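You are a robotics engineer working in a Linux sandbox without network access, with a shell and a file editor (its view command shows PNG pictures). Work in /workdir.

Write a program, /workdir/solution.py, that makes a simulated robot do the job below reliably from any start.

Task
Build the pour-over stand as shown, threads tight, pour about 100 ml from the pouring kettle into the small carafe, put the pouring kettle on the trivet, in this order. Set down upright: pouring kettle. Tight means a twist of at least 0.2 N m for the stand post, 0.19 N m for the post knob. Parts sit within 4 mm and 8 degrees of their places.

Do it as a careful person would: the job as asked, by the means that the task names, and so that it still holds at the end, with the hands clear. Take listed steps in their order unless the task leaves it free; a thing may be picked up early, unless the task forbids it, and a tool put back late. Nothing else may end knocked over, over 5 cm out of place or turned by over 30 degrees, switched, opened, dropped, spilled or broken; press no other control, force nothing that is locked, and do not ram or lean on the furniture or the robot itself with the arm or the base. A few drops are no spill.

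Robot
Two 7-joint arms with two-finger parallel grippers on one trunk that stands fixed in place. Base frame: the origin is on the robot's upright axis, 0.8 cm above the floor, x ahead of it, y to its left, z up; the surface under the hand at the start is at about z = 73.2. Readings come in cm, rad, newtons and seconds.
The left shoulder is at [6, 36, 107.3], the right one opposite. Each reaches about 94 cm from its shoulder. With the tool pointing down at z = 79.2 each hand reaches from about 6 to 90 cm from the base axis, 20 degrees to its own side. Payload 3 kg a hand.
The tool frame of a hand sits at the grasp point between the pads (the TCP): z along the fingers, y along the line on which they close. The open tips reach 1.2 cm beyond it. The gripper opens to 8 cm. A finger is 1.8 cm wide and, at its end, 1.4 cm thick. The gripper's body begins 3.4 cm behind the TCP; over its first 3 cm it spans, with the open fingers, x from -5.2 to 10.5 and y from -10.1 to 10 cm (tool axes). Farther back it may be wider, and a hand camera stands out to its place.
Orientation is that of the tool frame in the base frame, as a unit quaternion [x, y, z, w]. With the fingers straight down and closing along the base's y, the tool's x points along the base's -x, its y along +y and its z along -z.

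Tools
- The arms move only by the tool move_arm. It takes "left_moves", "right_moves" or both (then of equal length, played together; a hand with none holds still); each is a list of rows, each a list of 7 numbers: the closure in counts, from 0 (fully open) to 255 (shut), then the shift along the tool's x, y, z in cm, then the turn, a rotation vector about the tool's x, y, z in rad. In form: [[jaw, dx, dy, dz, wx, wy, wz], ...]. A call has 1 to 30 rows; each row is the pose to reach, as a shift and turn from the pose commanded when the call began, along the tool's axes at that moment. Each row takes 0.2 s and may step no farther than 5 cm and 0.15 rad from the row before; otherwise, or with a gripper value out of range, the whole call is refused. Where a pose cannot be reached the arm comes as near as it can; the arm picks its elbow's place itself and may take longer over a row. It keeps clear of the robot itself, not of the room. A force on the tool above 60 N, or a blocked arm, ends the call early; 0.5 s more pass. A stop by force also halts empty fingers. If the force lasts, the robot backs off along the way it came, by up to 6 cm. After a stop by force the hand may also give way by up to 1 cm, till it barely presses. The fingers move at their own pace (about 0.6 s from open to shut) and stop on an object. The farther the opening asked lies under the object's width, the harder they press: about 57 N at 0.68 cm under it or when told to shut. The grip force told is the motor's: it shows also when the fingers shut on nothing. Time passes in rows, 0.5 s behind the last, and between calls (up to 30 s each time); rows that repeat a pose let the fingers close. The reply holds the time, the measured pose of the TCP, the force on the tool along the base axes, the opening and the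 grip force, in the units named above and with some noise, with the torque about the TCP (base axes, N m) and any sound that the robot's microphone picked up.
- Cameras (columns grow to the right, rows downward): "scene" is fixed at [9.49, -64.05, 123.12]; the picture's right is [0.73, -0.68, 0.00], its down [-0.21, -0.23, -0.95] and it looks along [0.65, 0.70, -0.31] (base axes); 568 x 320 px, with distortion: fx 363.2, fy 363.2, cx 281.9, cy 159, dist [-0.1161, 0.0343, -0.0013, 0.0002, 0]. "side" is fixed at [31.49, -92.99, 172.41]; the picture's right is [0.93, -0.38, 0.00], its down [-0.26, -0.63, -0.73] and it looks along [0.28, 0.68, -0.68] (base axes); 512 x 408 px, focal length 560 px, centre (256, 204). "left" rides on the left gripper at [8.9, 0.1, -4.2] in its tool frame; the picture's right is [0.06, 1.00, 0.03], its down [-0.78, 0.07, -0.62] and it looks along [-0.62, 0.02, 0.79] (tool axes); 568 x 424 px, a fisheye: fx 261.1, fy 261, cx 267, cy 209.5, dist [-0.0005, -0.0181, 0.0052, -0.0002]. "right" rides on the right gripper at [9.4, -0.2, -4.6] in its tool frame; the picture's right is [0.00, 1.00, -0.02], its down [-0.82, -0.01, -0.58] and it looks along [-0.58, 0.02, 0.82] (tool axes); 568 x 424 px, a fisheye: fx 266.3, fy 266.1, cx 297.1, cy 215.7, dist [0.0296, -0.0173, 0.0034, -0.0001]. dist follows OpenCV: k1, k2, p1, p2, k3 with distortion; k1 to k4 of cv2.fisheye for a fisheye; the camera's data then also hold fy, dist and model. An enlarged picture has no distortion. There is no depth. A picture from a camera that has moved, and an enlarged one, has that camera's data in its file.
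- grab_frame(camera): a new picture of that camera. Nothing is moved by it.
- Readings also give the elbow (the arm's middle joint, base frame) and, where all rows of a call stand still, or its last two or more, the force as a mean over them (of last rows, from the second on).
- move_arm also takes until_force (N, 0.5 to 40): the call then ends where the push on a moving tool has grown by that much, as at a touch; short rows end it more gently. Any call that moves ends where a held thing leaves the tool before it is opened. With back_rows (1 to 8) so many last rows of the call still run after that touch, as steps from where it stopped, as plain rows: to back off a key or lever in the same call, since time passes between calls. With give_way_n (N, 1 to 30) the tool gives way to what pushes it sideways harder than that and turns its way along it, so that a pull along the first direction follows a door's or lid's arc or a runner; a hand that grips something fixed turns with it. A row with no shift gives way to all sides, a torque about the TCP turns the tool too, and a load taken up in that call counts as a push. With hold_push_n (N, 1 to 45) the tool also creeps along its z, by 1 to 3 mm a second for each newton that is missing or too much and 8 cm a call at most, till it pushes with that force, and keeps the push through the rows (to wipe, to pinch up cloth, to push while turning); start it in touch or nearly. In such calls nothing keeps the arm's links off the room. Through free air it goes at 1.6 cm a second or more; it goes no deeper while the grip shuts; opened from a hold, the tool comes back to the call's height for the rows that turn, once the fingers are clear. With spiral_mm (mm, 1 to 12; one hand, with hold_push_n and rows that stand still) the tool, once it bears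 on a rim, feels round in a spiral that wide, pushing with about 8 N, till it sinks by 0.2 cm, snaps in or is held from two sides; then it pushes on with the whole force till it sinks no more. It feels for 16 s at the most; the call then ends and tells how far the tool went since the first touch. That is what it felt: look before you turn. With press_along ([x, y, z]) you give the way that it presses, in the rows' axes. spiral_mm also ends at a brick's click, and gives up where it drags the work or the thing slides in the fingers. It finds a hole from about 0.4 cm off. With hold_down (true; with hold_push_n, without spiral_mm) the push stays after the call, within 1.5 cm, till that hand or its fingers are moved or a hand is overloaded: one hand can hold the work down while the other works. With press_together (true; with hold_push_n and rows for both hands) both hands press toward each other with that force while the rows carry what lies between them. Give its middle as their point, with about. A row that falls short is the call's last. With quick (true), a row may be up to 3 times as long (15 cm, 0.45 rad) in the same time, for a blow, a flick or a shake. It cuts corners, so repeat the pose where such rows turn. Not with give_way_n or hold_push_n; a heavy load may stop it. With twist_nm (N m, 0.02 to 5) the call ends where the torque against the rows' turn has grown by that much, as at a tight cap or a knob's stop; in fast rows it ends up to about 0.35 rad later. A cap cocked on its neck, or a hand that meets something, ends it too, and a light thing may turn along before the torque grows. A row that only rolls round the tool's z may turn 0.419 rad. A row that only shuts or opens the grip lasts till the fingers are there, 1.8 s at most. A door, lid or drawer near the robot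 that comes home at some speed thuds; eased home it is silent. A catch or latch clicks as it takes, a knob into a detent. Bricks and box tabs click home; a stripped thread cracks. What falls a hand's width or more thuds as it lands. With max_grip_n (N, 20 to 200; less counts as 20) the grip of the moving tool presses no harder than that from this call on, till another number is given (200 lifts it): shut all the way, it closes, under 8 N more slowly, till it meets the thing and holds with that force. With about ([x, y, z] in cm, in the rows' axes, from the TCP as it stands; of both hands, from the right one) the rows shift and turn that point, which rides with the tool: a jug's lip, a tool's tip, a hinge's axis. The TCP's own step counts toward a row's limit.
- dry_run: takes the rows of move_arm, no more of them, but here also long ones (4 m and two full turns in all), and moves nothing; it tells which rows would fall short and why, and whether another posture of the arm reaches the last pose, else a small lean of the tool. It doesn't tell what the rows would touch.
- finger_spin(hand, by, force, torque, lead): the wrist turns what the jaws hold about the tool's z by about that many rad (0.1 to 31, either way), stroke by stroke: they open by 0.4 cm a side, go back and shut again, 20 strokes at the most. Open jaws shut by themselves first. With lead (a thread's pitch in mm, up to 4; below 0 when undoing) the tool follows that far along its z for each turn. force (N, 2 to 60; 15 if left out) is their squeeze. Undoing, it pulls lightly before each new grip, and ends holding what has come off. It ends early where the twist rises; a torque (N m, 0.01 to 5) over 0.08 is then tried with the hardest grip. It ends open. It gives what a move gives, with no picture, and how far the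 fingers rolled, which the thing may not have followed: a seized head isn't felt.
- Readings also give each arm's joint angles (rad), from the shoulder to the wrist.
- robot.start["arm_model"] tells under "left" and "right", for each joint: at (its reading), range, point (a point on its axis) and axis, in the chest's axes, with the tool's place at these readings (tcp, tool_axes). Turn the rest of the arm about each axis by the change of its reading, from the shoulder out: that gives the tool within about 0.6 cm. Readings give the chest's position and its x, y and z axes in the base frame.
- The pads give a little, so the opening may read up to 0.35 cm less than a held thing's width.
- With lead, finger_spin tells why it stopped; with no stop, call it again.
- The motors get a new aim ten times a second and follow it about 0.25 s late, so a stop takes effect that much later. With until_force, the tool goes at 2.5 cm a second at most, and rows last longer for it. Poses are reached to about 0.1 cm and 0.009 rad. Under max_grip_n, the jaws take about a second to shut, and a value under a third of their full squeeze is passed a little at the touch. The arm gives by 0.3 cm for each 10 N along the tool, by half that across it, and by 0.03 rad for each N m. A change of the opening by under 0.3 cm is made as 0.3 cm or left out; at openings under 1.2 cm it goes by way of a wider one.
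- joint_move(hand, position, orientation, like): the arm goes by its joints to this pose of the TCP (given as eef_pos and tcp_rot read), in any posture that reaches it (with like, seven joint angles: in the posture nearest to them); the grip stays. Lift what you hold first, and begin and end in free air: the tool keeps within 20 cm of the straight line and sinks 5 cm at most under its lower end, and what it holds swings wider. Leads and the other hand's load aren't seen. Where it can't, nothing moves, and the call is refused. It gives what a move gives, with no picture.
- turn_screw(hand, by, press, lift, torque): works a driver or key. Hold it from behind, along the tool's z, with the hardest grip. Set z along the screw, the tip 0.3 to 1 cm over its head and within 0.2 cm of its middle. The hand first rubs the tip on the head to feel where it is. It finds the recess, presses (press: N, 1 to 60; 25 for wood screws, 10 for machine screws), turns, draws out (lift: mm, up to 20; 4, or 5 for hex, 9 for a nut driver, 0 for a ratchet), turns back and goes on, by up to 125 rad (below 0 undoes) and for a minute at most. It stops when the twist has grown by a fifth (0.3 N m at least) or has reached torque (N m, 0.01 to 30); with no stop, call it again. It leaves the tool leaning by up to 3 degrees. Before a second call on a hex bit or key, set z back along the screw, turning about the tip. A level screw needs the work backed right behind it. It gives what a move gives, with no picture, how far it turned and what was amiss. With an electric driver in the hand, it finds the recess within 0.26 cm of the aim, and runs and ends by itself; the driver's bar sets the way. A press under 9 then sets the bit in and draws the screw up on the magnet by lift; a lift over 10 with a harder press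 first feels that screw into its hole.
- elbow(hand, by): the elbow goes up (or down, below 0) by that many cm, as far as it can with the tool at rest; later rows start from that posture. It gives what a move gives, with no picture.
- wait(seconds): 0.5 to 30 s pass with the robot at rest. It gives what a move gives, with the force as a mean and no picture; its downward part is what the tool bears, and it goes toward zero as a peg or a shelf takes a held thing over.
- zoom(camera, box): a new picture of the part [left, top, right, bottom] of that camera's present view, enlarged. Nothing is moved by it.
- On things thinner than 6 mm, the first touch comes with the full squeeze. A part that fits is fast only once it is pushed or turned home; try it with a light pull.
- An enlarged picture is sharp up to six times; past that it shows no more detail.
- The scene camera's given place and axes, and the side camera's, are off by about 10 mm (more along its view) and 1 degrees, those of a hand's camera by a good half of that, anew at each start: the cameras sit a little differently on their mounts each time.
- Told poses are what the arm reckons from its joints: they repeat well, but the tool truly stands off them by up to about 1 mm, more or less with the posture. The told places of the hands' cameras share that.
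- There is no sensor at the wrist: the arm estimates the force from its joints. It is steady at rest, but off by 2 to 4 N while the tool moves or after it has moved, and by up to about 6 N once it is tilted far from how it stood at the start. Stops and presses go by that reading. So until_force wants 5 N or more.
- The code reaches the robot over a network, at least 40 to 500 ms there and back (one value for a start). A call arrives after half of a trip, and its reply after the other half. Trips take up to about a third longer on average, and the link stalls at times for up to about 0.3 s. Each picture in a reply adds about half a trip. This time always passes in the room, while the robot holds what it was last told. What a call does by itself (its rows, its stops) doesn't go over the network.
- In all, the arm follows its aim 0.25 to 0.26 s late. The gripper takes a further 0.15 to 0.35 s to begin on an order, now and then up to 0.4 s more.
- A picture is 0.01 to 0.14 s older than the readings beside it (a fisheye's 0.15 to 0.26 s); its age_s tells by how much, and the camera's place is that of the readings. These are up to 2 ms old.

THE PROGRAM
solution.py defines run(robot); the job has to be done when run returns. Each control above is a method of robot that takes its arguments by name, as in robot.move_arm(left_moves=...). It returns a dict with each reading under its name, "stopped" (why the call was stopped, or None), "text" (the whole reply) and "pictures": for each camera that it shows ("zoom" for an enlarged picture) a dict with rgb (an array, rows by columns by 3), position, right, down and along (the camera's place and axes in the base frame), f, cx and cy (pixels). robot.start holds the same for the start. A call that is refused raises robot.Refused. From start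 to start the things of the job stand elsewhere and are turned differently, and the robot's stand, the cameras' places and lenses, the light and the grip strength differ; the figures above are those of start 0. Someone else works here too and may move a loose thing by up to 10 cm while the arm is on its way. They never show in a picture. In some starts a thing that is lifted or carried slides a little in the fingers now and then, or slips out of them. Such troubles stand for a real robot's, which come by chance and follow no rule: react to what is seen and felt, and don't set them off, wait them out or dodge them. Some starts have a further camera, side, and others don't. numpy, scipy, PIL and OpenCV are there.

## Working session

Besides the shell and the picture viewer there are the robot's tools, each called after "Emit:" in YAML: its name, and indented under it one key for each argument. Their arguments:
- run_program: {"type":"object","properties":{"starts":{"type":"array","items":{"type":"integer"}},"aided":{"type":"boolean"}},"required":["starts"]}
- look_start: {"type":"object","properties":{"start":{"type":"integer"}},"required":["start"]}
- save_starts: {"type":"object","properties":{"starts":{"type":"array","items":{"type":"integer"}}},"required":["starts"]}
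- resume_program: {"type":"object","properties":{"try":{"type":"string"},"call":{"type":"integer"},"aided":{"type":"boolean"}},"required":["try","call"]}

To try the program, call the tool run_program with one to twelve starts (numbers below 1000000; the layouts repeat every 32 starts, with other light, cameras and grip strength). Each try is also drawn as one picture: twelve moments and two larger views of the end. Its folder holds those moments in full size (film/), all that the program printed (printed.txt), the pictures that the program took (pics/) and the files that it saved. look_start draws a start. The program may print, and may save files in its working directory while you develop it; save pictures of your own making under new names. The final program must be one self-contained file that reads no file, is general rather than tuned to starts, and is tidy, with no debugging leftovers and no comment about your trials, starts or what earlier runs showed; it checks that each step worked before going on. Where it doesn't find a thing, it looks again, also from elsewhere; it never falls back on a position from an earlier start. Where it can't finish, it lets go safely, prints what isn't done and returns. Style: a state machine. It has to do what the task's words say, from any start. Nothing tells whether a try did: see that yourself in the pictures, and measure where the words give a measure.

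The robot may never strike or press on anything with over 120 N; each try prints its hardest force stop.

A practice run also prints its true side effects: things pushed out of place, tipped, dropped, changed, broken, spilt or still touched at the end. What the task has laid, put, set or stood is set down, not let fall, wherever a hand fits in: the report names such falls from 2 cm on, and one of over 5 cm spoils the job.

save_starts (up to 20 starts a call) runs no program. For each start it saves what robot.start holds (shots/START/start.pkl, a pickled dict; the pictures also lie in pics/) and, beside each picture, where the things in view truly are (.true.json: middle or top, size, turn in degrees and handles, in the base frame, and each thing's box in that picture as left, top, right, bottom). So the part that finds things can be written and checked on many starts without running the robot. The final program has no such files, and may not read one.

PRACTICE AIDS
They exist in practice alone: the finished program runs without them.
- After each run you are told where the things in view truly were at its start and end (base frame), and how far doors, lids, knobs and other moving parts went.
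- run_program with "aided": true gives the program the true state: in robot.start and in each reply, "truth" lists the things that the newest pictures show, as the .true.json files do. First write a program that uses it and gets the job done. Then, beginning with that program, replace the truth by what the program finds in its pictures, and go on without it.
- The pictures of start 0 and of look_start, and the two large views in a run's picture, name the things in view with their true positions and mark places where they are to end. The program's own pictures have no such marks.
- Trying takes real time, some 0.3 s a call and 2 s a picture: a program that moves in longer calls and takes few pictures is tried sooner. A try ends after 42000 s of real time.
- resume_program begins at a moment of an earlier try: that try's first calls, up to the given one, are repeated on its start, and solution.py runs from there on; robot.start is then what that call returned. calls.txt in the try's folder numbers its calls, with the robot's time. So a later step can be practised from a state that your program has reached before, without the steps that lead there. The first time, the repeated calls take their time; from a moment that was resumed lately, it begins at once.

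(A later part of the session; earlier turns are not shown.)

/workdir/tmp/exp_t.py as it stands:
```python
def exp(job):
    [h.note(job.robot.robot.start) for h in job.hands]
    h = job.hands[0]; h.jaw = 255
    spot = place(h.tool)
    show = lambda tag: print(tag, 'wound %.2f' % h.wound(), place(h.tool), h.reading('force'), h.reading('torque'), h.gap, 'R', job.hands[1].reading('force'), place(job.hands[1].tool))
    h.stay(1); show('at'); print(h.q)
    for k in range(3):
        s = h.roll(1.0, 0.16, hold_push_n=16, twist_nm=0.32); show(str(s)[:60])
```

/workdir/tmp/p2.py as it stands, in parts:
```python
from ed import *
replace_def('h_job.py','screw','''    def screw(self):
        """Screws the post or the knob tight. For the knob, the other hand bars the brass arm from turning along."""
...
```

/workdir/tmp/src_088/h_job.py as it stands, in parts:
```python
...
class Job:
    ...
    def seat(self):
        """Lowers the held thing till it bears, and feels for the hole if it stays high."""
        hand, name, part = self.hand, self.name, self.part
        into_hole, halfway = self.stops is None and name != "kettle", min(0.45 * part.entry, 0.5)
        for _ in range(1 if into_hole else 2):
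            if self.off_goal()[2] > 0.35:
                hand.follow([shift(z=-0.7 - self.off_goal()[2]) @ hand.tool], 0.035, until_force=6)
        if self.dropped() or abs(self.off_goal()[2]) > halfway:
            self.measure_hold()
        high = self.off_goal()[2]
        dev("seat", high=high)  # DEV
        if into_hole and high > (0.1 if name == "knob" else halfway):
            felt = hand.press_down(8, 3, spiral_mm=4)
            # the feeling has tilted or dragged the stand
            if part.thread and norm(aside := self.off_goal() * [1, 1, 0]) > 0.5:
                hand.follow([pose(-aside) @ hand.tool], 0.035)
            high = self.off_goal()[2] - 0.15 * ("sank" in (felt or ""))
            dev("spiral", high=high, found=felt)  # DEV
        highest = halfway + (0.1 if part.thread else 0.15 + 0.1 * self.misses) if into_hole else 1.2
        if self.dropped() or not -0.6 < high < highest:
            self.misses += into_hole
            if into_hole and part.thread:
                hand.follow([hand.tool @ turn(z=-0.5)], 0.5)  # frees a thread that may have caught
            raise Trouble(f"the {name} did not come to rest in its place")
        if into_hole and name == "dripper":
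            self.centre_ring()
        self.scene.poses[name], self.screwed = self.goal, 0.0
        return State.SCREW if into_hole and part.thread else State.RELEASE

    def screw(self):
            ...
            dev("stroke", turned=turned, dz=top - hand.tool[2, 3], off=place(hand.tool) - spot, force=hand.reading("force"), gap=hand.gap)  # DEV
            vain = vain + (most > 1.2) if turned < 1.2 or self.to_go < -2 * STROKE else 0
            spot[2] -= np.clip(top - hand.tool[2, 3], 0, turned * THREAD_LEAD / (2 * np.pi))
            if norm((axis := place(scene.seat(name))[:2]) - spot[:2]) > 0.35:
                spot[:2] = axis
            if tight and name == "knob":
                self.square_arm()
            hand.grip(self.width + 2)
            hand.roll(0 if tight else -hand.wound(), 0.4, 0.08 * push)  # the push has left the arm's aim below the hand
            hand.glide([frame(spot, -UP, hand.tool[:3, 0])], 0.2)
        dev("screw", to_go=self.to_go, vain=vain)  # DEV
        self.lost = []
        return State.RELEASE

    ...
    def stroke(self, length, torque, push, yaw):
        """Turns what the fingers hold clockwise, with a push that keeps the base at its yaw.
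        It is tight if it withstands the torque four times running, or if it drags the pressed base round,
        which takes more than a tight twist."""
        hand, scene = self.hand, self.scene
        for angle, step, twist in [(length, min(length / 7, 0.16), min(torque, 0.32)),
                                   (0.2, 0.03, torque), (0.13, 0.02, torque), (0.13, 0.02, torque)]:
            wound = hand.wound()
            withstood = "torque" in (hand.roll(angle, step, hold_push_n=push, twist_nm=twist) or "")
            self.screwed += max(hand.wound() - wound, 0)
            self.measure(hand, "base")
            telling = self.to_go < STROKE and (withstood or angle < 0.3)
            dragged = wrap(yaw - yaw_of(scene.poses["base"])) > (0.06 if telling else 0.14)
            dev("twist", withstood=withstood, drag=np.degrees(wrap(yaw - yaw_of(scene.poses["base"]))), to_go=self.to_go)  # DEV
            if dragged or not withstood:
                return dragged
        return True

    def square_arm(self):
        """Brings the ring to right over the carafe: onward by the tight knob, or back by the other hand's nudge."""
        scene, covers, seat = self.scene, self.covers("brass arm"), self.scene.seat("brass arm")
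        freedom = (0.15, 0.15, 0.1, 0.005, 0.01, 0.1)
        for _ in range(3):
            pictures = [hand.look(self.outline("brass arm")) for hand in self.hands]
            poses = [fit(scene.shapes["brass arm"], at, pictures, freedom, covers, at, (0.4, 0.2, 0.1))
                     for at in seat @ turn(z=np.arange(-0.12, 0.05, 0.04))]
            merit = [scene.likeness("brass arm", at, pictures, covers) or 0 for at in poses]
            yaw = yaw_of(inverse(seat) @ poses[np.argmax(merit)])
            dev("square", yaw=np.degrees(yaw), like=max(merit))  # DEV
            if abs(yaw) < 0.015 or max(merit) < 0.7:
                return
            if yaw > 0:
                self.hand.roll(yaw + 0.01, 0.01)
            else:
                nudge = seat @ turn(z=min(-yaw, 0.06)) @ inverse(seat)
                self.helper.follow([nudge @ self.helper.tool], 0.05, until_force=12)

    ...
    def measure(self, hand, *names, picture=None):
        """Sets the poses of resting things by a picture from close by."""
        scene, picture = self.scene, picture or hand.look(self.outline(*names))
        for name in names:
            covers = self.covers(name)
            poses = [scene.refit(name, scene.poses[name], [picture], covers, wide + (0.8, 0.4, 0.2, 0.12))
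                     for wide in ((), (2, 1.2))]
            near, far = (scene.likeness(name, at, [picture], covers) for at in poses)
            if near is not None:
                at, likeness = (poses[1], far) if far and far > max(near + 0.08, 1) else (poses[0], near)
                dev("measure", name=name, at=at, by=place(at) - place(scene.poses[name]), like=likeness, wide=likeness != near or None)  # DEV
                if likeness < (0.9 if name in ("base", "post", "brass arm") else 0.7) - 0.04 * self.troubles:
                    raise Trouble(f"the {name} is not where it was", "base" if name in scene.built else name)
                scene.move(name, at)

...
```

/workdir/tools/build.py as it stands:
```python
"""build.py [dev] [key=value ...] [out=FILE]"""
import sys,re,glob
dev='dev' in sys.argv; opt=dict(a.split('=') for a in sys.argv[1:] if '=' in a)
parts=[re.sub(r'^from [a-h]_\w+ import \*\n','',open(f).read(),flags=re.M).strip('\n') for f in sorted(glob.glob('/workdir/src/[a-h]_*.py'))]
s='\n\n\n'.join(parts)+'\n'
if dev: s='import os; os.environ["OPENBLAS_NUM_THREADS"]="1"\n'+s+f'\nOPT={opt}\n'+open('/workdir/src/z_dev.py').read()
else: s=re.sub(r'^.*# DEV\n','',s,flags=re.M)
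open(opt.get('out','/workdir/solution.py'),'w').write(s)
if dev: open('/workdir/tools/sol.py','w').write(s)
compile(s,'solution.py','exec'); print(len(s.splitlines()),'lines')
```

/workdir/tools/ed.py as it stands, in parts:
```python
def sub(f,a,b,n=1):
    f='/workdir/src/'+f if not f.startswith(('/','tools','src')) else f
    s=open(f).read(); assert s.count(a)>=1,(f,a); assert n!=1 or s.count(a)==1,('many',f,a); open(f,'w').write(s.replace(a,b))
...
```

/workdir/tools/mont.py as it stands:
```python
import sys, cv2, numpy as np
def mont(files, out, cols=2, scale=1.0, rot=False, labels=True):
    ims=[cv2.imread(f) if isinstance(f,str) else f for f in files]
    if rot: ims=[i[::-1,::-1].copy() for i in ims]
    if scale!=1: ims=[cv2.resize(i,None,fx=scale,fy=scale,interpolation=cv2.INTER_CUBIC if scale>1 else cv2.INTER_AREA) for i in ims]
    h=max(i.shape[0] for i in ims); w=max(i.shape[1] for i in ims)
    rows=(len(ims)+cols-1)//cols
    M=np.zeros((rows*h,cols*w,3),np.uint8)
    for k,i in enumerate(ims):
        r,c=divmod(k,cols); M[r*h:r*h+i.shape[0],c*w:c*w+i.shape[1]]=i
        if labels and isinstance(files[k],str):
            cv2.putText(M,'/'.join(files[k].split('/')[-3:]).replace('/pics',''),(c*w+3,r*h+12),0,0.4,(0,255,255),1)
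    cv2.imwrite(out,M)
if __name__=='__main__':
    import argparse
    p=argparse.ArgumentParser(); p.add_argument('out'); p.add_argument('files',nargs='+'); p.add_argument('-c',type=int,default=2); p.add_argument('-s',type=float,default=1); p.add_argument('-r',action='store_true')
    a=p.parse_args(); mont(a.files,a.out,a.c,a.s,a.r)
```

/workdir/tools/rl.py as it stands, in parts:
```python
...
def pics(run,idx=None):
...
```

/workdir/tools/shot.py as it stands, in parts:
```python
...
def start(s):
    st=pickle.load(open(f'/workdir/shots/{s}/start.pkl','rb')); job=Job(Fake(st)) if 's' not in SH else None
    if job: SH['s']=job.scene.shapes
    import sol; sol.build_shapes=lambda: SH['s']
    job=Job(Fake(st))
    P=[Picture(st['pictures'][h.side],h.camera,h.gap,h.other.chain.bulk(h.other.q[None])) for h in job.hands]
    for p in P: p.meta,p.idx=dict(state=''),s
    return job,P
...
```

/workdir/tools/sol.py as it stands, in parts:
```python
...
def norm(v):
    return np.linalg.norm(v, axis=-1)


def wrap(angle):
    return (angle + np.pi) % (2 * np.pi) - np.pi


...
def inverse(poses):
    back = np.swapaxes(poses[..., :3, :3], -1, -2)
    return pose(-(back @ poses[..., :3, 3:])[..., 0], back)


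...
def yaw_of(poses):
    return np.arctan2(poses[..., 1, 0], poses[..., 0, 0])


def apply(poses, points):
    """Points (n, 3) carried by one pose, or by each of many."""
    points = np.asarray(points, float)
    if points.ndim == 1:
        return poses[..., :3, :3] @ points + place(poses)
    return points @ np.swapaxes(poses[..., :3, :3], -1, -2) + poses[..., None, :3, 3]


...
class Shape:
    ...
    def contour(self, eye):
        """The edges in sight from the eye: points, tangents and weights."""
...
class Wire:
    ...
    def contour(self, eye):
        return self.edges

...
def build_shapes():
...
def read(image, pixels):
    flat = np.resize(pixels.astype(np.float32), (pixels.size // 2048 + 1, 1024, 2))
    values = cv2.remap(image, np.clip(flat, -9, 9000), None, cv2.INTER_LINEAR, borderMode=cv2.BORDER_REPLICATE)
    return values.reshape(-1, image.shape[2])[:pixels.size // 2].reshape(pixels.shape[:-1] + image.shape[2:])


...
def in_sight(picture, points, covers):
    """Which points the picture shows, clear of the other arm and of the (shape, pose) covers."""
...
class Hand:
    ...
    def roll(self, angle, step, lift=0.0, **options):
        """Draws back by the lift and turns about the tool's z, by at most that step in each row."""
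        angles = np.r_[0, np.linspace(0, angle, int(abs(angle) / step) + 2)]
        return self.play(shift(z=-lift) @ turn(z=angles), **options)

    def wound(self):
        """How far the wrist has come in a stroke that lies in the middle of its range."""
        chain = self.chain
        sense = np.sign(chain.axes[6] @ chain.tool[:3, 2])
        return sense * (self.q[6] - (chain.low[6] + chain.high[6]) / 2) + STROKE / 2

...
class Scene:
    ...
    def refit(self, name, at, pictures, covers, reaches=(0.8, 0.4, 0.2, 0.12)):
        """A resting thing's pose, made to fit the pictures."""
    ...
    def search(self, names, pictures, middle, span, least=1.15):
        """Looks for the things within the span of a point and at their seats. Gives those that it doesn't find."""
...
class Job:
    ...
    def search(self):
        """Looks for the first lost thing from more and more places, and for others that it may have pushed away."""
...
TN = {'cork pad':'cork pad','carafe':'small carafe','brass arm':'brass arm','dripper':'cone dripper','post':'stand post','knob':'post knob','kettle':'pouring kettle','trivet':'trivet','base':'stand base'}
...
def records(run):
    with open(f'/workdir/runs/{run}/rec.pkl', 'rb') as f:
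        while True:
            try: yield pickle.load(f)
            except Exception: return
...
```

Emit:
resume_program:
  try: "088_start408"
  call: 473
  aided: true

```text
start 408: the program ran to its end; ended at 916 s after 4 calls; force stops 1, the hardest at 75 N; side effects: po carafe is still touched; po nut is still touched; po post was turned back after it was tightened; picture: runs/089_start408/film.png
truly, at the start (base frame, cm): cork pad middle [57.6, 7.9, 75.4], turned -149.0 degrees; small carafe middle [59.0, 27.1, 80.9], turned -121.0 degrees; brass arm middle [61.6, -6.4, 75.7], turned -67.0 degrees; cone dripper middle [69.0, 24.4, 78.3], turned -1.0 degrees; stand post middle [82.1, 6.7, 76.1], turned -50.0 degrees; post knob middle [60.0, 18.8, 75.7], turned 133.0 degrees; pouring kettle middle [87.2, -24.9, 79.8], turned 129.0 degrees; trivet top [68.3, -20.0, 75.5], turned 176.0 degrees; trivet middle [68.3, -20.0, 75.1], turned -94.0 degrees
truly, at the end (base frame, cm): cork pad middle [75.8, -0.5, 77.2], turned -158.0 degrees; small carafe middle [76.0, 0.8, 83.7], turned -152.0 degrees; brass arm middle [73.7, 4.1, 92.2], turned -10.0 degrees; cone dripper middle [69.0, 24.4, 78.3], turned -1.0 degrees; stand post middle [68.4, 5.0, 85.5], turned -73.0 degrees; post knob middle [68.4, 5.0, 94.2], turned 128.0 degrees; pouring kettle middle [87.2, -24.9, 79.8], turned 129.0 degrees; trivet top [68.3, -20.0, 75.5], turned 176.0 degrees; stand base middle [73.2, 1.3, 76.2], turned -38.0 degrees; trivet middle [68.3, -20.0, 75.1], turned -94.0 degrees; pour-over stand leaflet middle [104.5, 3.8, 88.0], turned -84.0 degrees; sample box inner wall middle [78.9, -41.6, 74.9], turned to -0.0 degrees (shut 90.0, open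 0.0)
truly, parts that move: sample box inner wall turns from 90 (shut) to 0 (open) degrees: -0 at the start, -0 to -0 on the way, -0 at the end; sample box wall top turns from 90 (shut) to 0 (open) degrees: -0 at the start, -0 to -0 on the way, -0 at the end; sample box front wall turns from 90 (shut) to 0 (open) degrees: -0 at the start, -0 to -0 on the way, -0 at the end; sample box left front ear turns from 90 (shut) to 0 (open) degrees: -0 at the start, -0 to -0 on the way, -0 at the end; sample box right front ear turns from 90 (shut) to 0 (open) degrees: -0 at the start, -0 to -0 on the way, -0 at the end; sample box right side turns from 90 (shut) to 0 (open) degrees: -0 at the start, -0 to -0 on the way, -0 at the end
at wound -0.63 [73.02 -3.68 91.56] [-1.4, 0.2, -3.0] [0.45, -0.42, -0.04] 0.0 R [-8.7, -6.8, 16.9] [68.37  4.61 95.42]
[ 1.25  1.27 -0.82  1.17 -0.83  1.14  1.84]
stopped in row 5 (left hand): the torque grew by the amount  wound -0.31 [74.47 -2.42 91.22] [-3.3, 0.1, -1.2] [0.28, -0.25, 0.03] 0.0 R [-8.7, -6.8, 16.9] [68.37  4.61 95.42]
None wound 0.67 [76.06 -1.19 91.44] [-7.4, -6.8, 6.0] [0.08, -0.14, 0.14] 0.0 R [-8.7, -6.8, 16.9] [68.37  4.61 95.42]
stopped in row 6 (left hand): the torque grew by the amount  wound 1.01 [76.44 -1.05 91.57] [-0.6, -1.7, -0.2] [0.44, -0.22, 0.09] 0.0 R [-8.7, -6.8, 16.9] [68.37  4.61 95.42]
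poured 102 cpu 2
```

```bash
cd /workdir && sed -i 's/job.hands\[1\]/job.hands[9]/g; s/job.hands\[0\]/job.hands[1]/g; s/job.hands\[9\]/job.hands[0]/g' tmp/exp_t.py && cat tmp/exp_t.py
```

```text
def exp(job):
    [h.note(job.robot.robot.start) for h in job.hands]
    h = job.hands[1]; h.jaw = 255
    spot = place(h.tool)
    show = lambda tag: print(tag, 'wound %.2f' % h.wound(), place(h.tool), h.reading('force'), h.reading('torque'), h.gap, 'R', job.hands[0].reading('force'), place(job.hands[0].tool))
    h.stay(1); show('at'); print(h.q)
    for k in range(3):
        s = h.roll(1.0, 0.16, hold_push_n=16, twist_nm=0.32); show(str(s)[:60])
```

Emit:
resume_program:
  try: "088_start408"
  call: 473
  aided: true

```text
start 408: the program ran to its end; ended at 913 s after 4 calls; force stops 0; side effects: po nut is still touched; picture: runs/090_start408/film.png
truly, at the start (base frame, cm): cork pad middle [57.6, 7.9, 75.4], turned -149.0 degrees; small carafe middle [59.0, 27.1, 80.9], turned -121.0 degrees; brass arm middle [61.6, -6.4, 75.7], turned -67.0 degrees; cone dripper middle [69.0, 24.4, 78.3], turned -1.0 degrees; stand post middle [82.1, 6.7, 76.1], turned -50.0 degrees; post knob middle [60.0, 18.8, 75.7], turned 133.0 degrees; pouring kettle middle [87.2, -24.9, 79.8], turned 129.0 degrees; trivet top [68.3, -20.0, 75.5], turned 176.0 degrees; trivet middle [68.3, -20.0, 75.1], turned -94.0 degrees
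truly, at the end (base frame, cm): cork pad middle [75.7, -0.8, 76.8], turned -156.0 degrees; small carafe middle [75.5, -0.9, 83.4], turned -143.0 degrees; brass arm middle [73.3, 2.7, 92.2], turned -23.0 degrees; cone dripper middle [69.0, 24.4, 78.3], turned -1.0 degrees; stand post middle [68.3, 4.8, 85.5], turned -84.0 degrees; post knob middle [68.3, 4.8, 94.2], turned 124.0 degrees; pouring kettle middle [87.2, -24.9, 79.8], turned 129.0 degrees; trivet top [68.3, -20.0, 75.5], turned 176.0 degrees; stand base middle [73.1, 1.1, 76.2], turned -37.0 degrees; trivet middle [68.3, -20.0, 75.1], turned -94.0 degrees; pour-over stand leaflet middle [104.5, 3.8, 88.0], turned -84.0 degrees; sample box inner wall middle [78.9, -41.6, 74.9], turned to -0.0 degrees (shut 90.0, open 0.0); sample box wall top middle [79.4, -44.5, 74.9], turned to -0.0 degrees (shut 90.0, open 0.0)
truly, parts that move: sample box inner wall turns from 90 (shut) to 0 (open) degrees: -0 at the start, -0 to -0 on the way, -0 at the end; sample box wall top turns from 90 (shut) to 0 (open) degrees: -0 at the start, -0 to -0 on the way, -0 at the end
at wound 3.96 [68.38  4.61 95.42] [-8.3, -6.5, 16.4] [0.03, 0.02, 0.25] 2.65 R [-1.5, 0.0, -3.1] [73.02 -3.69 91.56]
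[ 1.01  0.83 -0.65  1.29  0.53  1.16  1.18]
stopped in row 5 (right hand): the torque grew by the amount wound 4.08 [68.35  4.48 95.34] [-3.3, -2.1, 1.9] [-0.25, -0.07, 0.03] 2.67 R [-1.5, 0.0, -3.1] [73.02 -3.69 91.56]
stopped in row 5 (right hand): the torque grew by the amount wound 4.23 [68.33  4.49 95.29] [-3.2, -1.2, 0.5] [0.01, -0.28, -0.2] 2.62 R [-1.5, 0.0, -3.1] [73.02 -3.69 91.56]
stopped in row 4 (right hand): the torque grew by the amount wound 4.31 [68.34  4.39 95.25] [-3.6, -1.9, 0.3] [-0.21, 0.02, 0.01] 2.58 R [-1.5, 0.0, -3.1] [73.02 -3.69 91.56]
poured 102 cpu 1
```

```bash
cd /workdir; cd tools && cat > k1.py <<'E'
from rl import *
rows=[]; seats=[]
for f in sorted(glob.glob('/workdir/runs/0[5678]*/rec.pkl')):
    run=f.split('/')[-2]; m=None; prev=None
    for r in records(run):
        if r[0]=='pic': m=r[2]
        if r[0]=='dev' and m and m['step']==['knob']:
            if r[1]=='measure' and m['state']=='SCREW' and r[2]['name']=='base':
                b=wrap(yaw_of(m['tool'])-yaw_of(m['poses']['base'])); T=m['truth'].get('stand base')
                rows.append((b,np.degrees(wrap(yaw_of(r[2]['at'])-yaw_of(m['poses']['base']))),norm(r[2]['by']),r[2]['like'],run))
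pickle.dump(rows,open('/workdir/tmp/k1.pkl','wb'))
A=np.array([r[:4] for r in rows]); print(len(A),len({r[4] for r in rows}))
for lo in np.arange(-3.2,3.2,0.2):
    s=A[(A[:,0]>=lo)&(A[:,0]<lo+.2)]
    if len(s): print('%.1f n=%d dyaw med %.2f max %.1f  shift max %.2f like min %.2f'%(lo,len(s),np.median(abs(s[:,1])),abs(s[:,1]).max(),s[:,2].max(),s[:,3].min()))
E
python k1.py; cd ..; python - <<'E'
import re,glob
out=[]
for f in sorted(glob.glob('runs/0[45678]*/log.txt')):
    L=open(f).read().split('\n')
    for i,l in enumerate(L):
        if l.startswith("SEAT ['knob']") and ' via ' not in l:
            blk=[]
            for k in L[i+1:]:
                if not k.startswith(' '): break
                blk.append(k)
            h=[re.search(r'high=(\S+)',k)[1] for k in blk if 'high=' in k]
            if h: out.append((float(h[0]),h[1:],'sank' in ''.join(blk),f[5:-8].replace('_start',':')))
out.sort()
print(len(out)); print(' '.join('%.2f'%o[0] for o in out if o[0]<=0.08)); [print(o) for o in out if o[0]>0.08]
E
grep -n '"knob"' src/c_things.py
```

```text
256 16
-3.2 n=4 dyaw med 0.02 max 0.1  shift max 0.05 like min 1.50
-3.0 n=1 dyaw med 0.06 max 0.1  shift max 0.05 like min 1.49
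-2.6 n=5 dyaw med 0.05 max 0.4  shift max 0.11 like min 1.46
-2.4 n=3 dyaw med 0.01 max 0.0  shift max 0.07 like min 1.45
-2.2 n=49 dyaw med 0.13 max 1.2  shift max 0.18 like min 1.28
-2.0 n=11 dyaw med 0.22 max 0.7  shift max 0.08 like min 1.29
-1.8 n=11 dyaw med 0.50 max 2.7  shift max 0.41 like min 1.31
-1.6 n=7 dyaw med 0.15 max 1.1  shift max 0.16 like min 1.46
-1.2 n=2 dyaw med 0.01 max 0.0  shift max 0.08 like min 1.51
-1.0 n=4 dyaw med 0.02 max 0.2  shift max 0.02 like min 1.41
-0.8 n=6 dyaw med 0.04 max 0.6  shift max 0.12 like min 1.48
-0.6 n=1 dyaw med 0.01 max 0.0  shift max 0.06 like min 1.52
-0.2 n=1 dyaw med 2.15 max 2.1  shift max 0.37 like min 0.54
0.0 n=1 dyaw med 12.40 max 12.4  shift max 0.89 like min 1.38
0.8 n=19 dyaw med 0.16 max 0.3  shift max 0.15 like min 1.46
1.0 n=10 dyaw med 0.03 max 0.1  shift max 0.05 like min 1.39
1.2 n=3 dyaw med 0.06 max 0.3  shift max 0.06 like min 1.46
1.4 n=46 dyaw med 0.17 max 1.4  shift max 0.17 like min 1.40
1.6 n=19 dyaw med 0.11 max 0.7  shift max 0.10 like min 1.44
1.8 n=22 dyaw med 0.08 max 1.0  shift max 0.06 like min 1.43
2.0 n=13 dyaw med 0.21 max 1.8  shift max 0.15 like min 1.44
2.2 n=2 dyaw med 0.21 max 0.4  shift max 0.20 like min 1.43
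2.4 n=4 dyaw med 0.04 max 0.1  shift max 0.13 like min 1.46
2.6 n=5 dyaw med 0.06 max 0.4  shift max 0.11 like min 1.40
2.8 n=5 dyaw med 0.05 max 0.1  shift max 0.14 like min 1.45
3.0 n=2 dyaw med 0.06 max 0.1  shift max 0.17 like min 1.46
125
-0.12 -0.12 -0.11 -0.10 -0.08 -0.08 -0.08 -0.08 -0.07 -0.07 -0.06 -0.06 -0.06 -0.05 -0.05 -0.05 -0.04 -0.04 -0.04 -0.04 -0.03 -0.03 -0.03 -0.03 -0.02 -0.02 -0.02 -0.02 -0.01 -0.01 -0.01 -0.01 -0.01 -0.01 -0.01 -0.01 -0.01 -0.00 0.00 0.00 0.00 0.00 0.00 -0.00 -0.00 -0.00 -0.00 -0.00 0.01 0.01 0.01 0.01 0.01 0.01 0.01 0.01 0.02 0.02 0.02 0.02 0.02 0.03 0.03 0.03 0.03 0.03 0.03 0.03 0.03 0.03 0.03 0.03 0.03 0.03 0.03 0.04 0.04 0.04 0.04 0.04 0.04 0.04 0.04 0.04 0.04 0.04 0.04 0.04 0.04 0.05 0.05 0.05 0.05 0.05 0.05 0.05 0.06 0.06 0.06 0.06 0.06 0.06 0.07 0.07 0.07 0.08 0.08 0.08
(0.09, [], False, '074:24')
(0.09, ['-0.08'], True, '047:5')
(0.09, ['0.09'], False, '046:9')
(0.09, ['0.09'], False, '052:75')
(0.11, ['0.07'], False, '050:12')
(0.11, ['0.11'], False, '046:5')
(0.11, ['0.11'], False, '083:325')
(0.12, ['0.12'], False, '059:130')
(0.12, ['0.12'], False, '060:132')
(0.13, ['-0.08'], False, '052:68')
(0.13, ['0.12'], False, '053:96')
(0.13, ['0.13'], False, '051:37')
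(0.16, ['-0.07'], False, '083:1071')
(0.21, ['-0.19'], True, '057:110')
(0.26, ['-0.12'], False, '043:8')
(0.26, ['-0.18'], True, '043:7')
(0.34, ['0.16'], False, '043:3')
55:        "knob": Shape((lathe([(0, 0), (1.39, 0), (1.39, 1.35), (1.18, 1.72), (0.6, 1.86), (0, 1.9)], sides=32), BLACK),
104:    "knob": Part("post", shift(z=POST_SHOULDER + HUB_TOP), entry=0.3, play=1.75, thread=0.8, holds={
```

```bash
cd /workdir; cd tools && cat > k2.py <<'E'
from rl import *
rows=[]; S=build_shapes()
for f in sorted(glob.glob('/workdir/runs/0[5678]*/rec.pkl')):
    run=f.split('/')[-2]; ev={}
    for r in records(run):
        if r[0]=='dev' and r[1]=='measure': ev.setdefault(r[3],[]).append(r[2])
    if not ev: continue
    for p in pics(run,set(ev)):
        m=p.meta
        for e in ev[p.idx]:
            n=e['name']; at=m['poses'][n]
            covers=[(S[k],a) for k,a in m['poses'].items() if k!=n and isinstance(S[k],Shape)]+([(S[m['held']],m['tool']@m['hold'])] if m['held'] else [])
            pts,t,w=S[n].contour(apply(inverse(at),p.eye)); seen=in_sight(p,apply(at,pts),covers)
            T=m['truth'].get(TN[n]); err=norm((apply(e['at'],S[n].middle)-T['centre'])[:2]) if T else np.nan
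            rows.append((n,w@seen/w.sum(),in_sight(p,apply(at,S[n].hull),covers).mean(),err,np.degrees(wrap(yaw_of(e['at'])-yaw_of(at))),norm(e['by']),e['like'],m['state'],m['step'][0],run,p.idx))
pickle.dump(rows,open('/workdir/tmp/k2.pkl','wb'))
for n in {r[0] for r in rows}:
    R=sorted([r for r in rows if r[0]==n],key=lambda r:r[1]); print(n,len(R),np.percentile([r[1] for r in R],[0,2,10,50]))
R=sorted([r for r in rows if r[0]=='base'],key=lambda r:r[1])
for r in R[:25]: print('%.2f %.2f err %.2f dyaw %.1f by %.2f like %.2f'%r[1:7],*r[7:])
print()
for r in sorted(R,key=lambda r:-np.nan_to_num(r[3]))[:10]: print('%.2f %.2f err %.2f dyaw %.1f by %.2f like %.2f'%r[1:7],*r[7:])
E
python k2.py
```

```text
brass arm 52 [0.43 0.46 0.55 1.  ]
kettle 32 [0.79 0.79 0.91 0.97]
post 121 [0.08 0.74 0.79 1.  ]
carafe 52 [1. 1. 1. 1.]
trivet 32 [0.18 0.2  0.31 0.49]
base 869 [0.03 0.2  0.44 0.66]
dripper 44 [0.9  0.91 0.92 0.94]
knob 46 [1. 1. 1. 1.]
cork pad 64 [0.49 0.5  1.   1.  ]
0.03 0.02 err 0.50 dyaw -2.1 by 0.37 like 0.54 SCREW knob 083_start1013 132
0.04 0.02 err 0.10 dyaw -0.1 by 0.16 like 1.52 CHECK dripper 083_start1013 173
0.06 0.12 err 0.14 dyaw 0.8 by 0.11 like 1.52 CHECK dripper 074_start24 145
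0.06 0.09 err 0.15 dyaw 0.5 by 0.20 like 1.52 CHECK dripper 074_start88 146
0.06 0.10 err 0.09 dyaw 0.1 by 0.13 like 1.52 CHECK dripper 075_start57 176
0.08 0.15 err 0.07 dyaw -0.2 by 0.06 like 1.49 CHECK knob 075_start22 142
0.08 0.09 err 0.03 dyaw 0.0 by 0.12 like 1.52 CHECK dripper 083_start313 145
0.10 0.12 err 0.08 dyaw 0.2 by 0.06 like 1.51 CHECK knob 075_start54 137
0.10 0.10 err 0.11 dyaw -0.1 by 0.16 like 1.51 CHECK knob 083_start1013 162
0.13 0.22 err 0.04 dyaw -0.3 by 0.04 like 1.50 CHECK knob 083_start1029 134
0.14 0.23 err 0.08 dyaw -0.0 by 0.03 like 1.49 CHECK carafe 083_start1013 38
0.17 0.09 err 0.87 dyaw 12.4 by 0.89 like 1.38 SCREW knob 083_start1013 131
0.17 0.30 err 0.03 dyaw -0.1 by 0.12 like 1.49 SCREW knob 075_start54 131
0.18 0.25 err 0.22 dyaw 1.0 by 0.63 like 1.45 CHECK knob 075_start57 165
0.18 0.29 err 0.13 dyaw 1.3 by 0.07 like 1.45 CHECK knob 075_start1046 128
0.19 0.35 err 0.02 dyaw -0.0 by 0.01 like 1.49 SCREW knob 075_start54 132
0.20 0.35 err 0.13 dyaw -0.0 by 0.02 like 1.48 SCREW knob 075_start54 133
0.20 0.36 err 0.12 dyaw 0.0 by 0.01 like 1.48 SCREW knob 075_start54 134
0.21 0.28 err 0.06 dyaw -0.3 by 0.06 like 1.52 CHECK carafe 083_start1071 38
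0.22 0.34 err 0.08 dyaw 0.6 by 0.08 like 1.52 SCREW knob 075_start22 136
0.22 0.27 err 0.05 dyaw -0.6 by 0.09 like 1.51 CHECK carafe 083_start1127 38
0.23 0.30 err 0.04 dyaw 0.1 by 0.06 like 1.50 CHECK knob 083_start313 134
0.24 0.30 err 0.11 dyaw 0.7 by 0.15 like 1.49 CHECK carafe 056_start71 11
0.24 0.31 err 0.03 dyaw 0.1 by 0.04 like 1.49 CHECK knob 083_start1071 117
0.25 0.31 err 0.08 dyaw 0.2 by 0.10 like 1.35 CHECK carafe 053_start71 34

0.17 0.09 err 0.87 dyaw 12.4 by 0.89 like 1.38 SCREW knob 083_start1013 131
0.70 0.64 err 0.52 dyaw -0.1 by 0.41 like 1.36 POUR water 083_start325 149
0.03 0.02 err 0.50 dyaw -2.1 by 0.37 like 0.54 SCREW knob 083_start1013 132
0.70 0.61 err 0.47 dyaw 0.1 by 0.37 like 1.41 POUR water 074_start24 151
0.72 0.68 err 0.44 dyaw 0.0 by 0.40 like 1.40 POUR water 075_start54 154
0.72 0.68 err 0.41 dyaw 0.0 by 0.35 like 1.34 POUR water 083_start1075 148
0.62 0.60 err 0.40 dyaw -0.2 by 0.39 like 1.23 CHECK dripper 083_start1127 177
0.70 0.59 err 0.38 dyaw -0.0 by 0.10 like 1.39 SCREW post 075_start57 94
0.46 0.40 err 0.37 dyaw -0.0 by 0.02 like 1.52 CHECK brass arm 083_start1127 115
0.70 0.59 err 0.37 dyaw -0.0 by 0.02 like 1.41 SCREW post 075_start57 95
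```

```bash
cd /workdir && PYTHONPATH=tools python - <<'E'
from ed import sub
sub('h_job.py','''        if into_hole and high > (0.1 if name == "knob" else halfway):
''','''        if into_hole and high > max(halfway, 0.15):
''')
sub('h_job.py','''            hand.roll(0 if tight else -hand.wound(), 0.4, 0.08 * push)  # the push has left the arm's aim below the hand
''','''            regrip = 1.2 if self.over_brass_arm() and hand.wound() < 2.1 else -hand.wound()
            hand.roll(0 if tight else regrip, 0.4, 0.08 * push)  # the push has left the arm's aim below the hand
''')
sub('h_job.py','''        which takes more than a tight twist."""
''','''        which takes more than a tight twist. That is judged only with the base in sight."""
''')
sub('h_job.py','''            self.screwed += max(hand.wound() - wound, 0)
            self.measure(hand, "base")
''','''            self.screwed += max(hand.wound() - wound, 0)
            if self.over_brass_arm():
                return False
            self.measure(hand, "base")
''')
sub('h_job.py','''    def square_arm(self):
''','''    def over_brass_arm(self):
        """Whether the brass arm is between the base and the camera of the hand that turns the knob."""
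        return self.name == "knob" and abs(wrap(yaw_of(self.hand.tool) - yaw_of(self.scene.poses["base"]))) < 0.55

    def square_arm(self):
''')
sub('h_job.py','''            covers = self.covers(name)
            poses = [scene.refit(name, scene.poses[name], [picture], covers, wide + (0.8, 0.4, 0.2, 0.12))
''','''            covers, hull = self.covers(name), apply(scene.poses[name], scene.shapes[name].hull)
            if name == "base" and in_sight(picture, hull, covers).mean() < 0.2:
                continue
            poses = [scene.refit(name, scene.poses[name], [picture], covers, wide + (0.8, 0.4, 0.2, 0.12))
''')
E
grep -n "entry=" src/c_things.py | cut -c1-130
cat > tools/last.py <<'E'
"""last.py RUN..: number of twists in each multi-twist stroke, from calls.txt"""
import sys,glob,re
for a in sys.argv[1:]:
  for d in sorted(glob.glob(f'/workdir/runs/{a}_*')):
    C=[l.split() for l in open(d+'/calls.txt') if l[0].isdigit()]; t=[float(c[1]) for c in C]; s=''.join(c[3][0] for c in C)
    out=[]
    for m in re.finditer(r'(?:(?:mz)+m{3,6}?(?=mz)){6,}((?:mz)+)(z*)',s):
        out.append(f"calls {m.start()+1}-{m.end()} "+''.join(str(len(x)//2) for x in re.findall(r'(?:mz)+',m[0]))+('K' if m[2] else 'P'))
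    print(d.split('/')[-1],*out)
E
python tools/last.py 068 076 088
```

```text
95:    "cork pad": Part("base", shift(RECESS_X, 0, RECESS_FLOOR), entry=0.4, play=1.7, grip=40, holds={
97:    "carafe": Part("cork pad", shift(z=PAD_FLOOR), entry=0.5, play=2.0, grip=40, holds={
99:    "post": Part("base", shift(STUD_X, 0, BASE_TOP), entry=0.6, play=1.5, thread=0.6, holds={
102:    "brass arm": Part("post", shift(z=POST_SHOULDER), entry=3.1, play=1.65, round=False, holds={
104:    "knob": Part("post", shift(z=POST_SHOULDER + HUB_TOP), entry=0.3, play=1.75, thread=0.8, holds={
106:    "dripper": Part("brass arm", shift(SPAN, 0, -1.3), entry=2.3, play=2.0, grip=40, holds={
108:    "kettle": Part("trivet", shift(z=TRIVET_TOP), entry=1.0, play=1.9, round=False, holds={
113:STUD = Part("base", np.eye(4), entry=0, play=2.0, holds={
068_start22
068_start23 calls 159-254 1111111111111221P calls 313-382 11111111113K
068_start24
068_start25 calls 201-280 1111111111141P calls 373-444 11111111114K
068_start26 calls 190-269 1111111111141P calls 340-427 1121121112114K
068_start27 calls 154-217 1111111241P calls 278-348 11111111114K
068_start28 calls 190-251 1111111114P calls 322-393 11111111114K
068_start29 calls 171-330 111111111111111222222241P calls 394-457 1111111114K
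068_start30 calls 158-219 1111111141P calls 306-375 11111111114K
068_start31 calls 148-233 1111111111441P calls 348-413 1111111114K
076_start310 calls 147-228 1111111111241P calls 290-353 1111111114K
076_start312 calls 200-287 1111111124141P calls 350-429 111111111134K
076_start313 calls 192-275 11111111121121P calls 364-433 11111111113K
076_start314 calls 172-247 111111111241P calls 310-380 11111111114K
076_start320 calls 143-210 11111111141P calls 293-374 111111211124K
076_start321 calls 164-277 1111111111111211121P calls 338-402 1111111114K
076_start322 calls 203-276 111111111141P calls 336-399 1111111114K
076_start323 calls 126-193 11111111141P calls 252-322 11111111114K
076_start324
076_start325
088_start400 calls 168-301 11111111111121222341P calls 392-456 1111111114K
088_start401 calls 148-229 1111111111241P calls 293-362 11111111114K
088_start402 calls 153-222 11111112141P calls 300-369 11111111114K
088_start403 calls 151-224 111111111141P calls 339-403 1111111114K
088_start404 calls 162-231 11111211141P calls 321-390 11111111114K
088_start405 calls 175-250 111111111124P calls 352-416 1111111114K
088_start407 calls 156-225 11111111241P calls 287-361 11111111134K
088_start408 calls 197-272 111211111114P calls 391-476 111221112122K
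088_start409 calls 162-281 12111111112242241P calls 370-448 111111111124K
```

```bash
cd /workdir; grep -n "^SCREW\|^SEAT \['knob" runs/083_start1013/log.txt | cut -c1-100; python tools/build.py dev resume=083_start1013 until=water
```

```text
87:SCREW ['post'] right  call 147 t 232.2 cpu 60 cost 0.9
202:SEAT ['knob'] left via call 344 t 545.1 cpu 76 cost 1.1
223:SEAT ['knob'] right  call 377 t 589.0 cpu 80 cost 1.6
225:SCREW ['knob'] right  call 378 t 592.2 cpu 80 cost 1.6
271:SCREW ['knob'] right  call 478 t 806.5 cpu 94 cost 3.2
2328 lines
```

View /workdir/runs/088_start400/film.png

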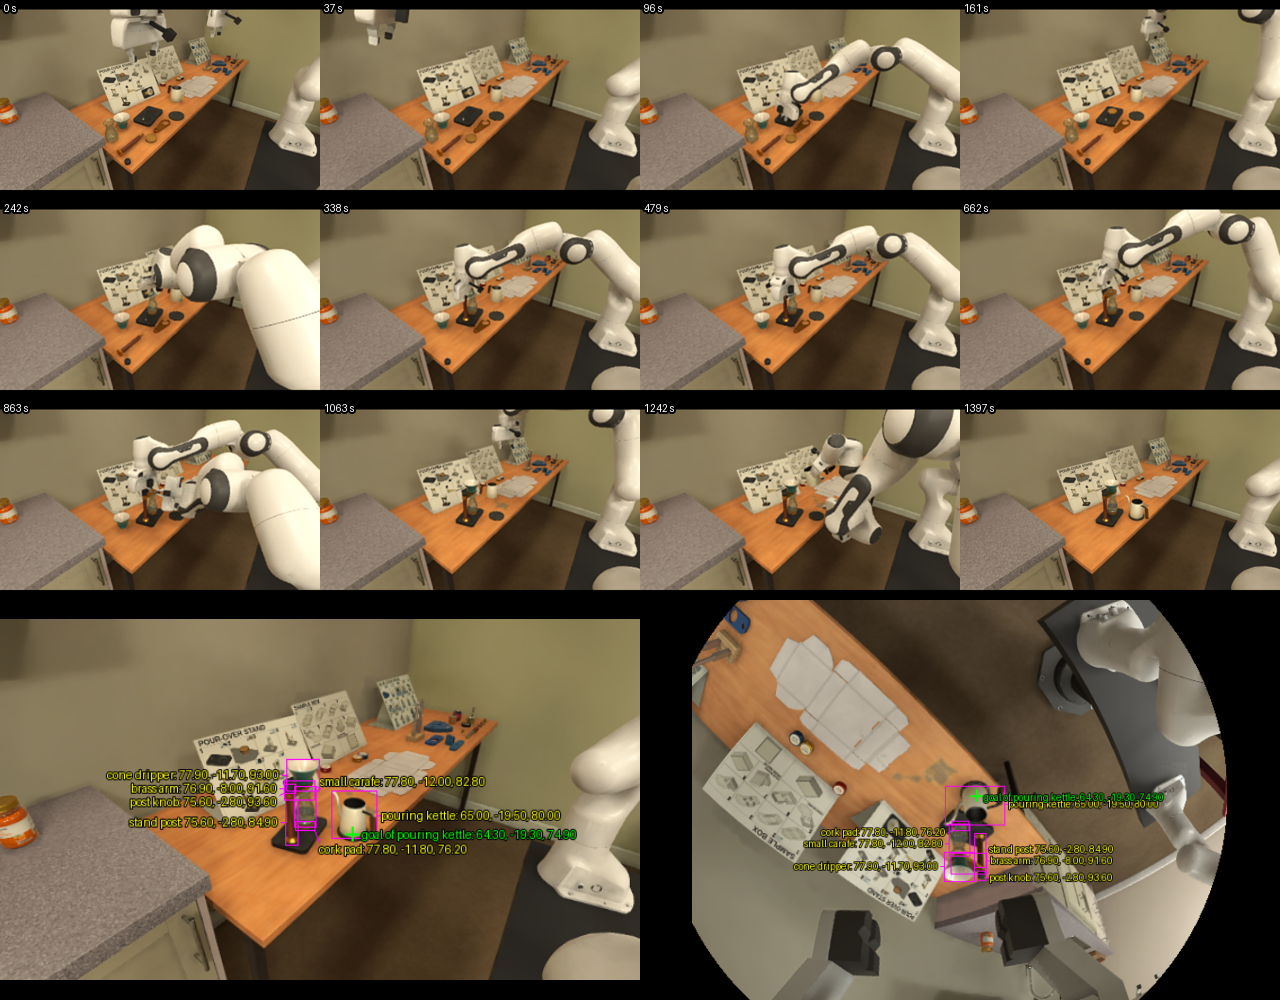

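```bash
cd /workdir && python tools/build.py dev bad=9 && awk '$1>495' runs/088_start400/calls.txt | awk 'NR==1{p=$2} {printf "%s%.0f ",substr($4,1,1),$2-p; p=$2; if($1%20==0) printf "[%s] ",$1}' | fold -w 220
```

```text
2328 lines
z0 j4 m1 m2 j2 [500] j2 m1 g0 g1 z1 m4 z0 m4 m2 m2 z0 m3 m2 m2 m2 j2 m1 z0 m1 j4 [520] m1 z0 m6 j4 m1 g0 g0 z1 m4 z0 m4 m2 m2 z0 m6 m6 m6 m6 m6 z0 [540] g1 g0 m2 z0 m5 m3 m2 m4 m2 j4 j2 j2 j1 m1 g0 g1 z1 m4 z0 m4 [560] m
2 m2 z0 m5 m4 m2 j3 j2 j2 j3 m2 z0 z1 z1 m3 m3 z0 z1 m2 m3 [580] z1 z1 m2 m3 z0 z1 m2 m3 z0 z0 m2 m3 z0 z1 m2 m3 z0 z1 m2 m3 [600] z0 z1 m2 m3 z0 z1 m2 m3 z0 z1 m3 z0 z1 m3 z0 z0 m3 z0 z1 m2 [620] m3 z0 z0 m3 z0 z1 m3 z0
 z1 m3 z0 z1 m2 m3 z0 z1 m4 z0 z1 m3 [640] z0 z1 m3 z0 z1 m2 m3 z0 z1 m3 z0 z1 m3 z0 z1 m3 z0 z0 m2 m3 [660] z0 z0 m4 z0 z1 m3 z0 z0 m3 z0 m4 m4 z0 j3 j2 j3 j2 m1 m6 m6 [680] z0 g1 g0 z1 m3 z0 m5 m3 m2 m3 z0 j2 j3 j3 m1 
```

```bash
cd /workdir; grep -n "^OPT" solution.py
```

```text
2259:OPT={'bad': '9'}
```

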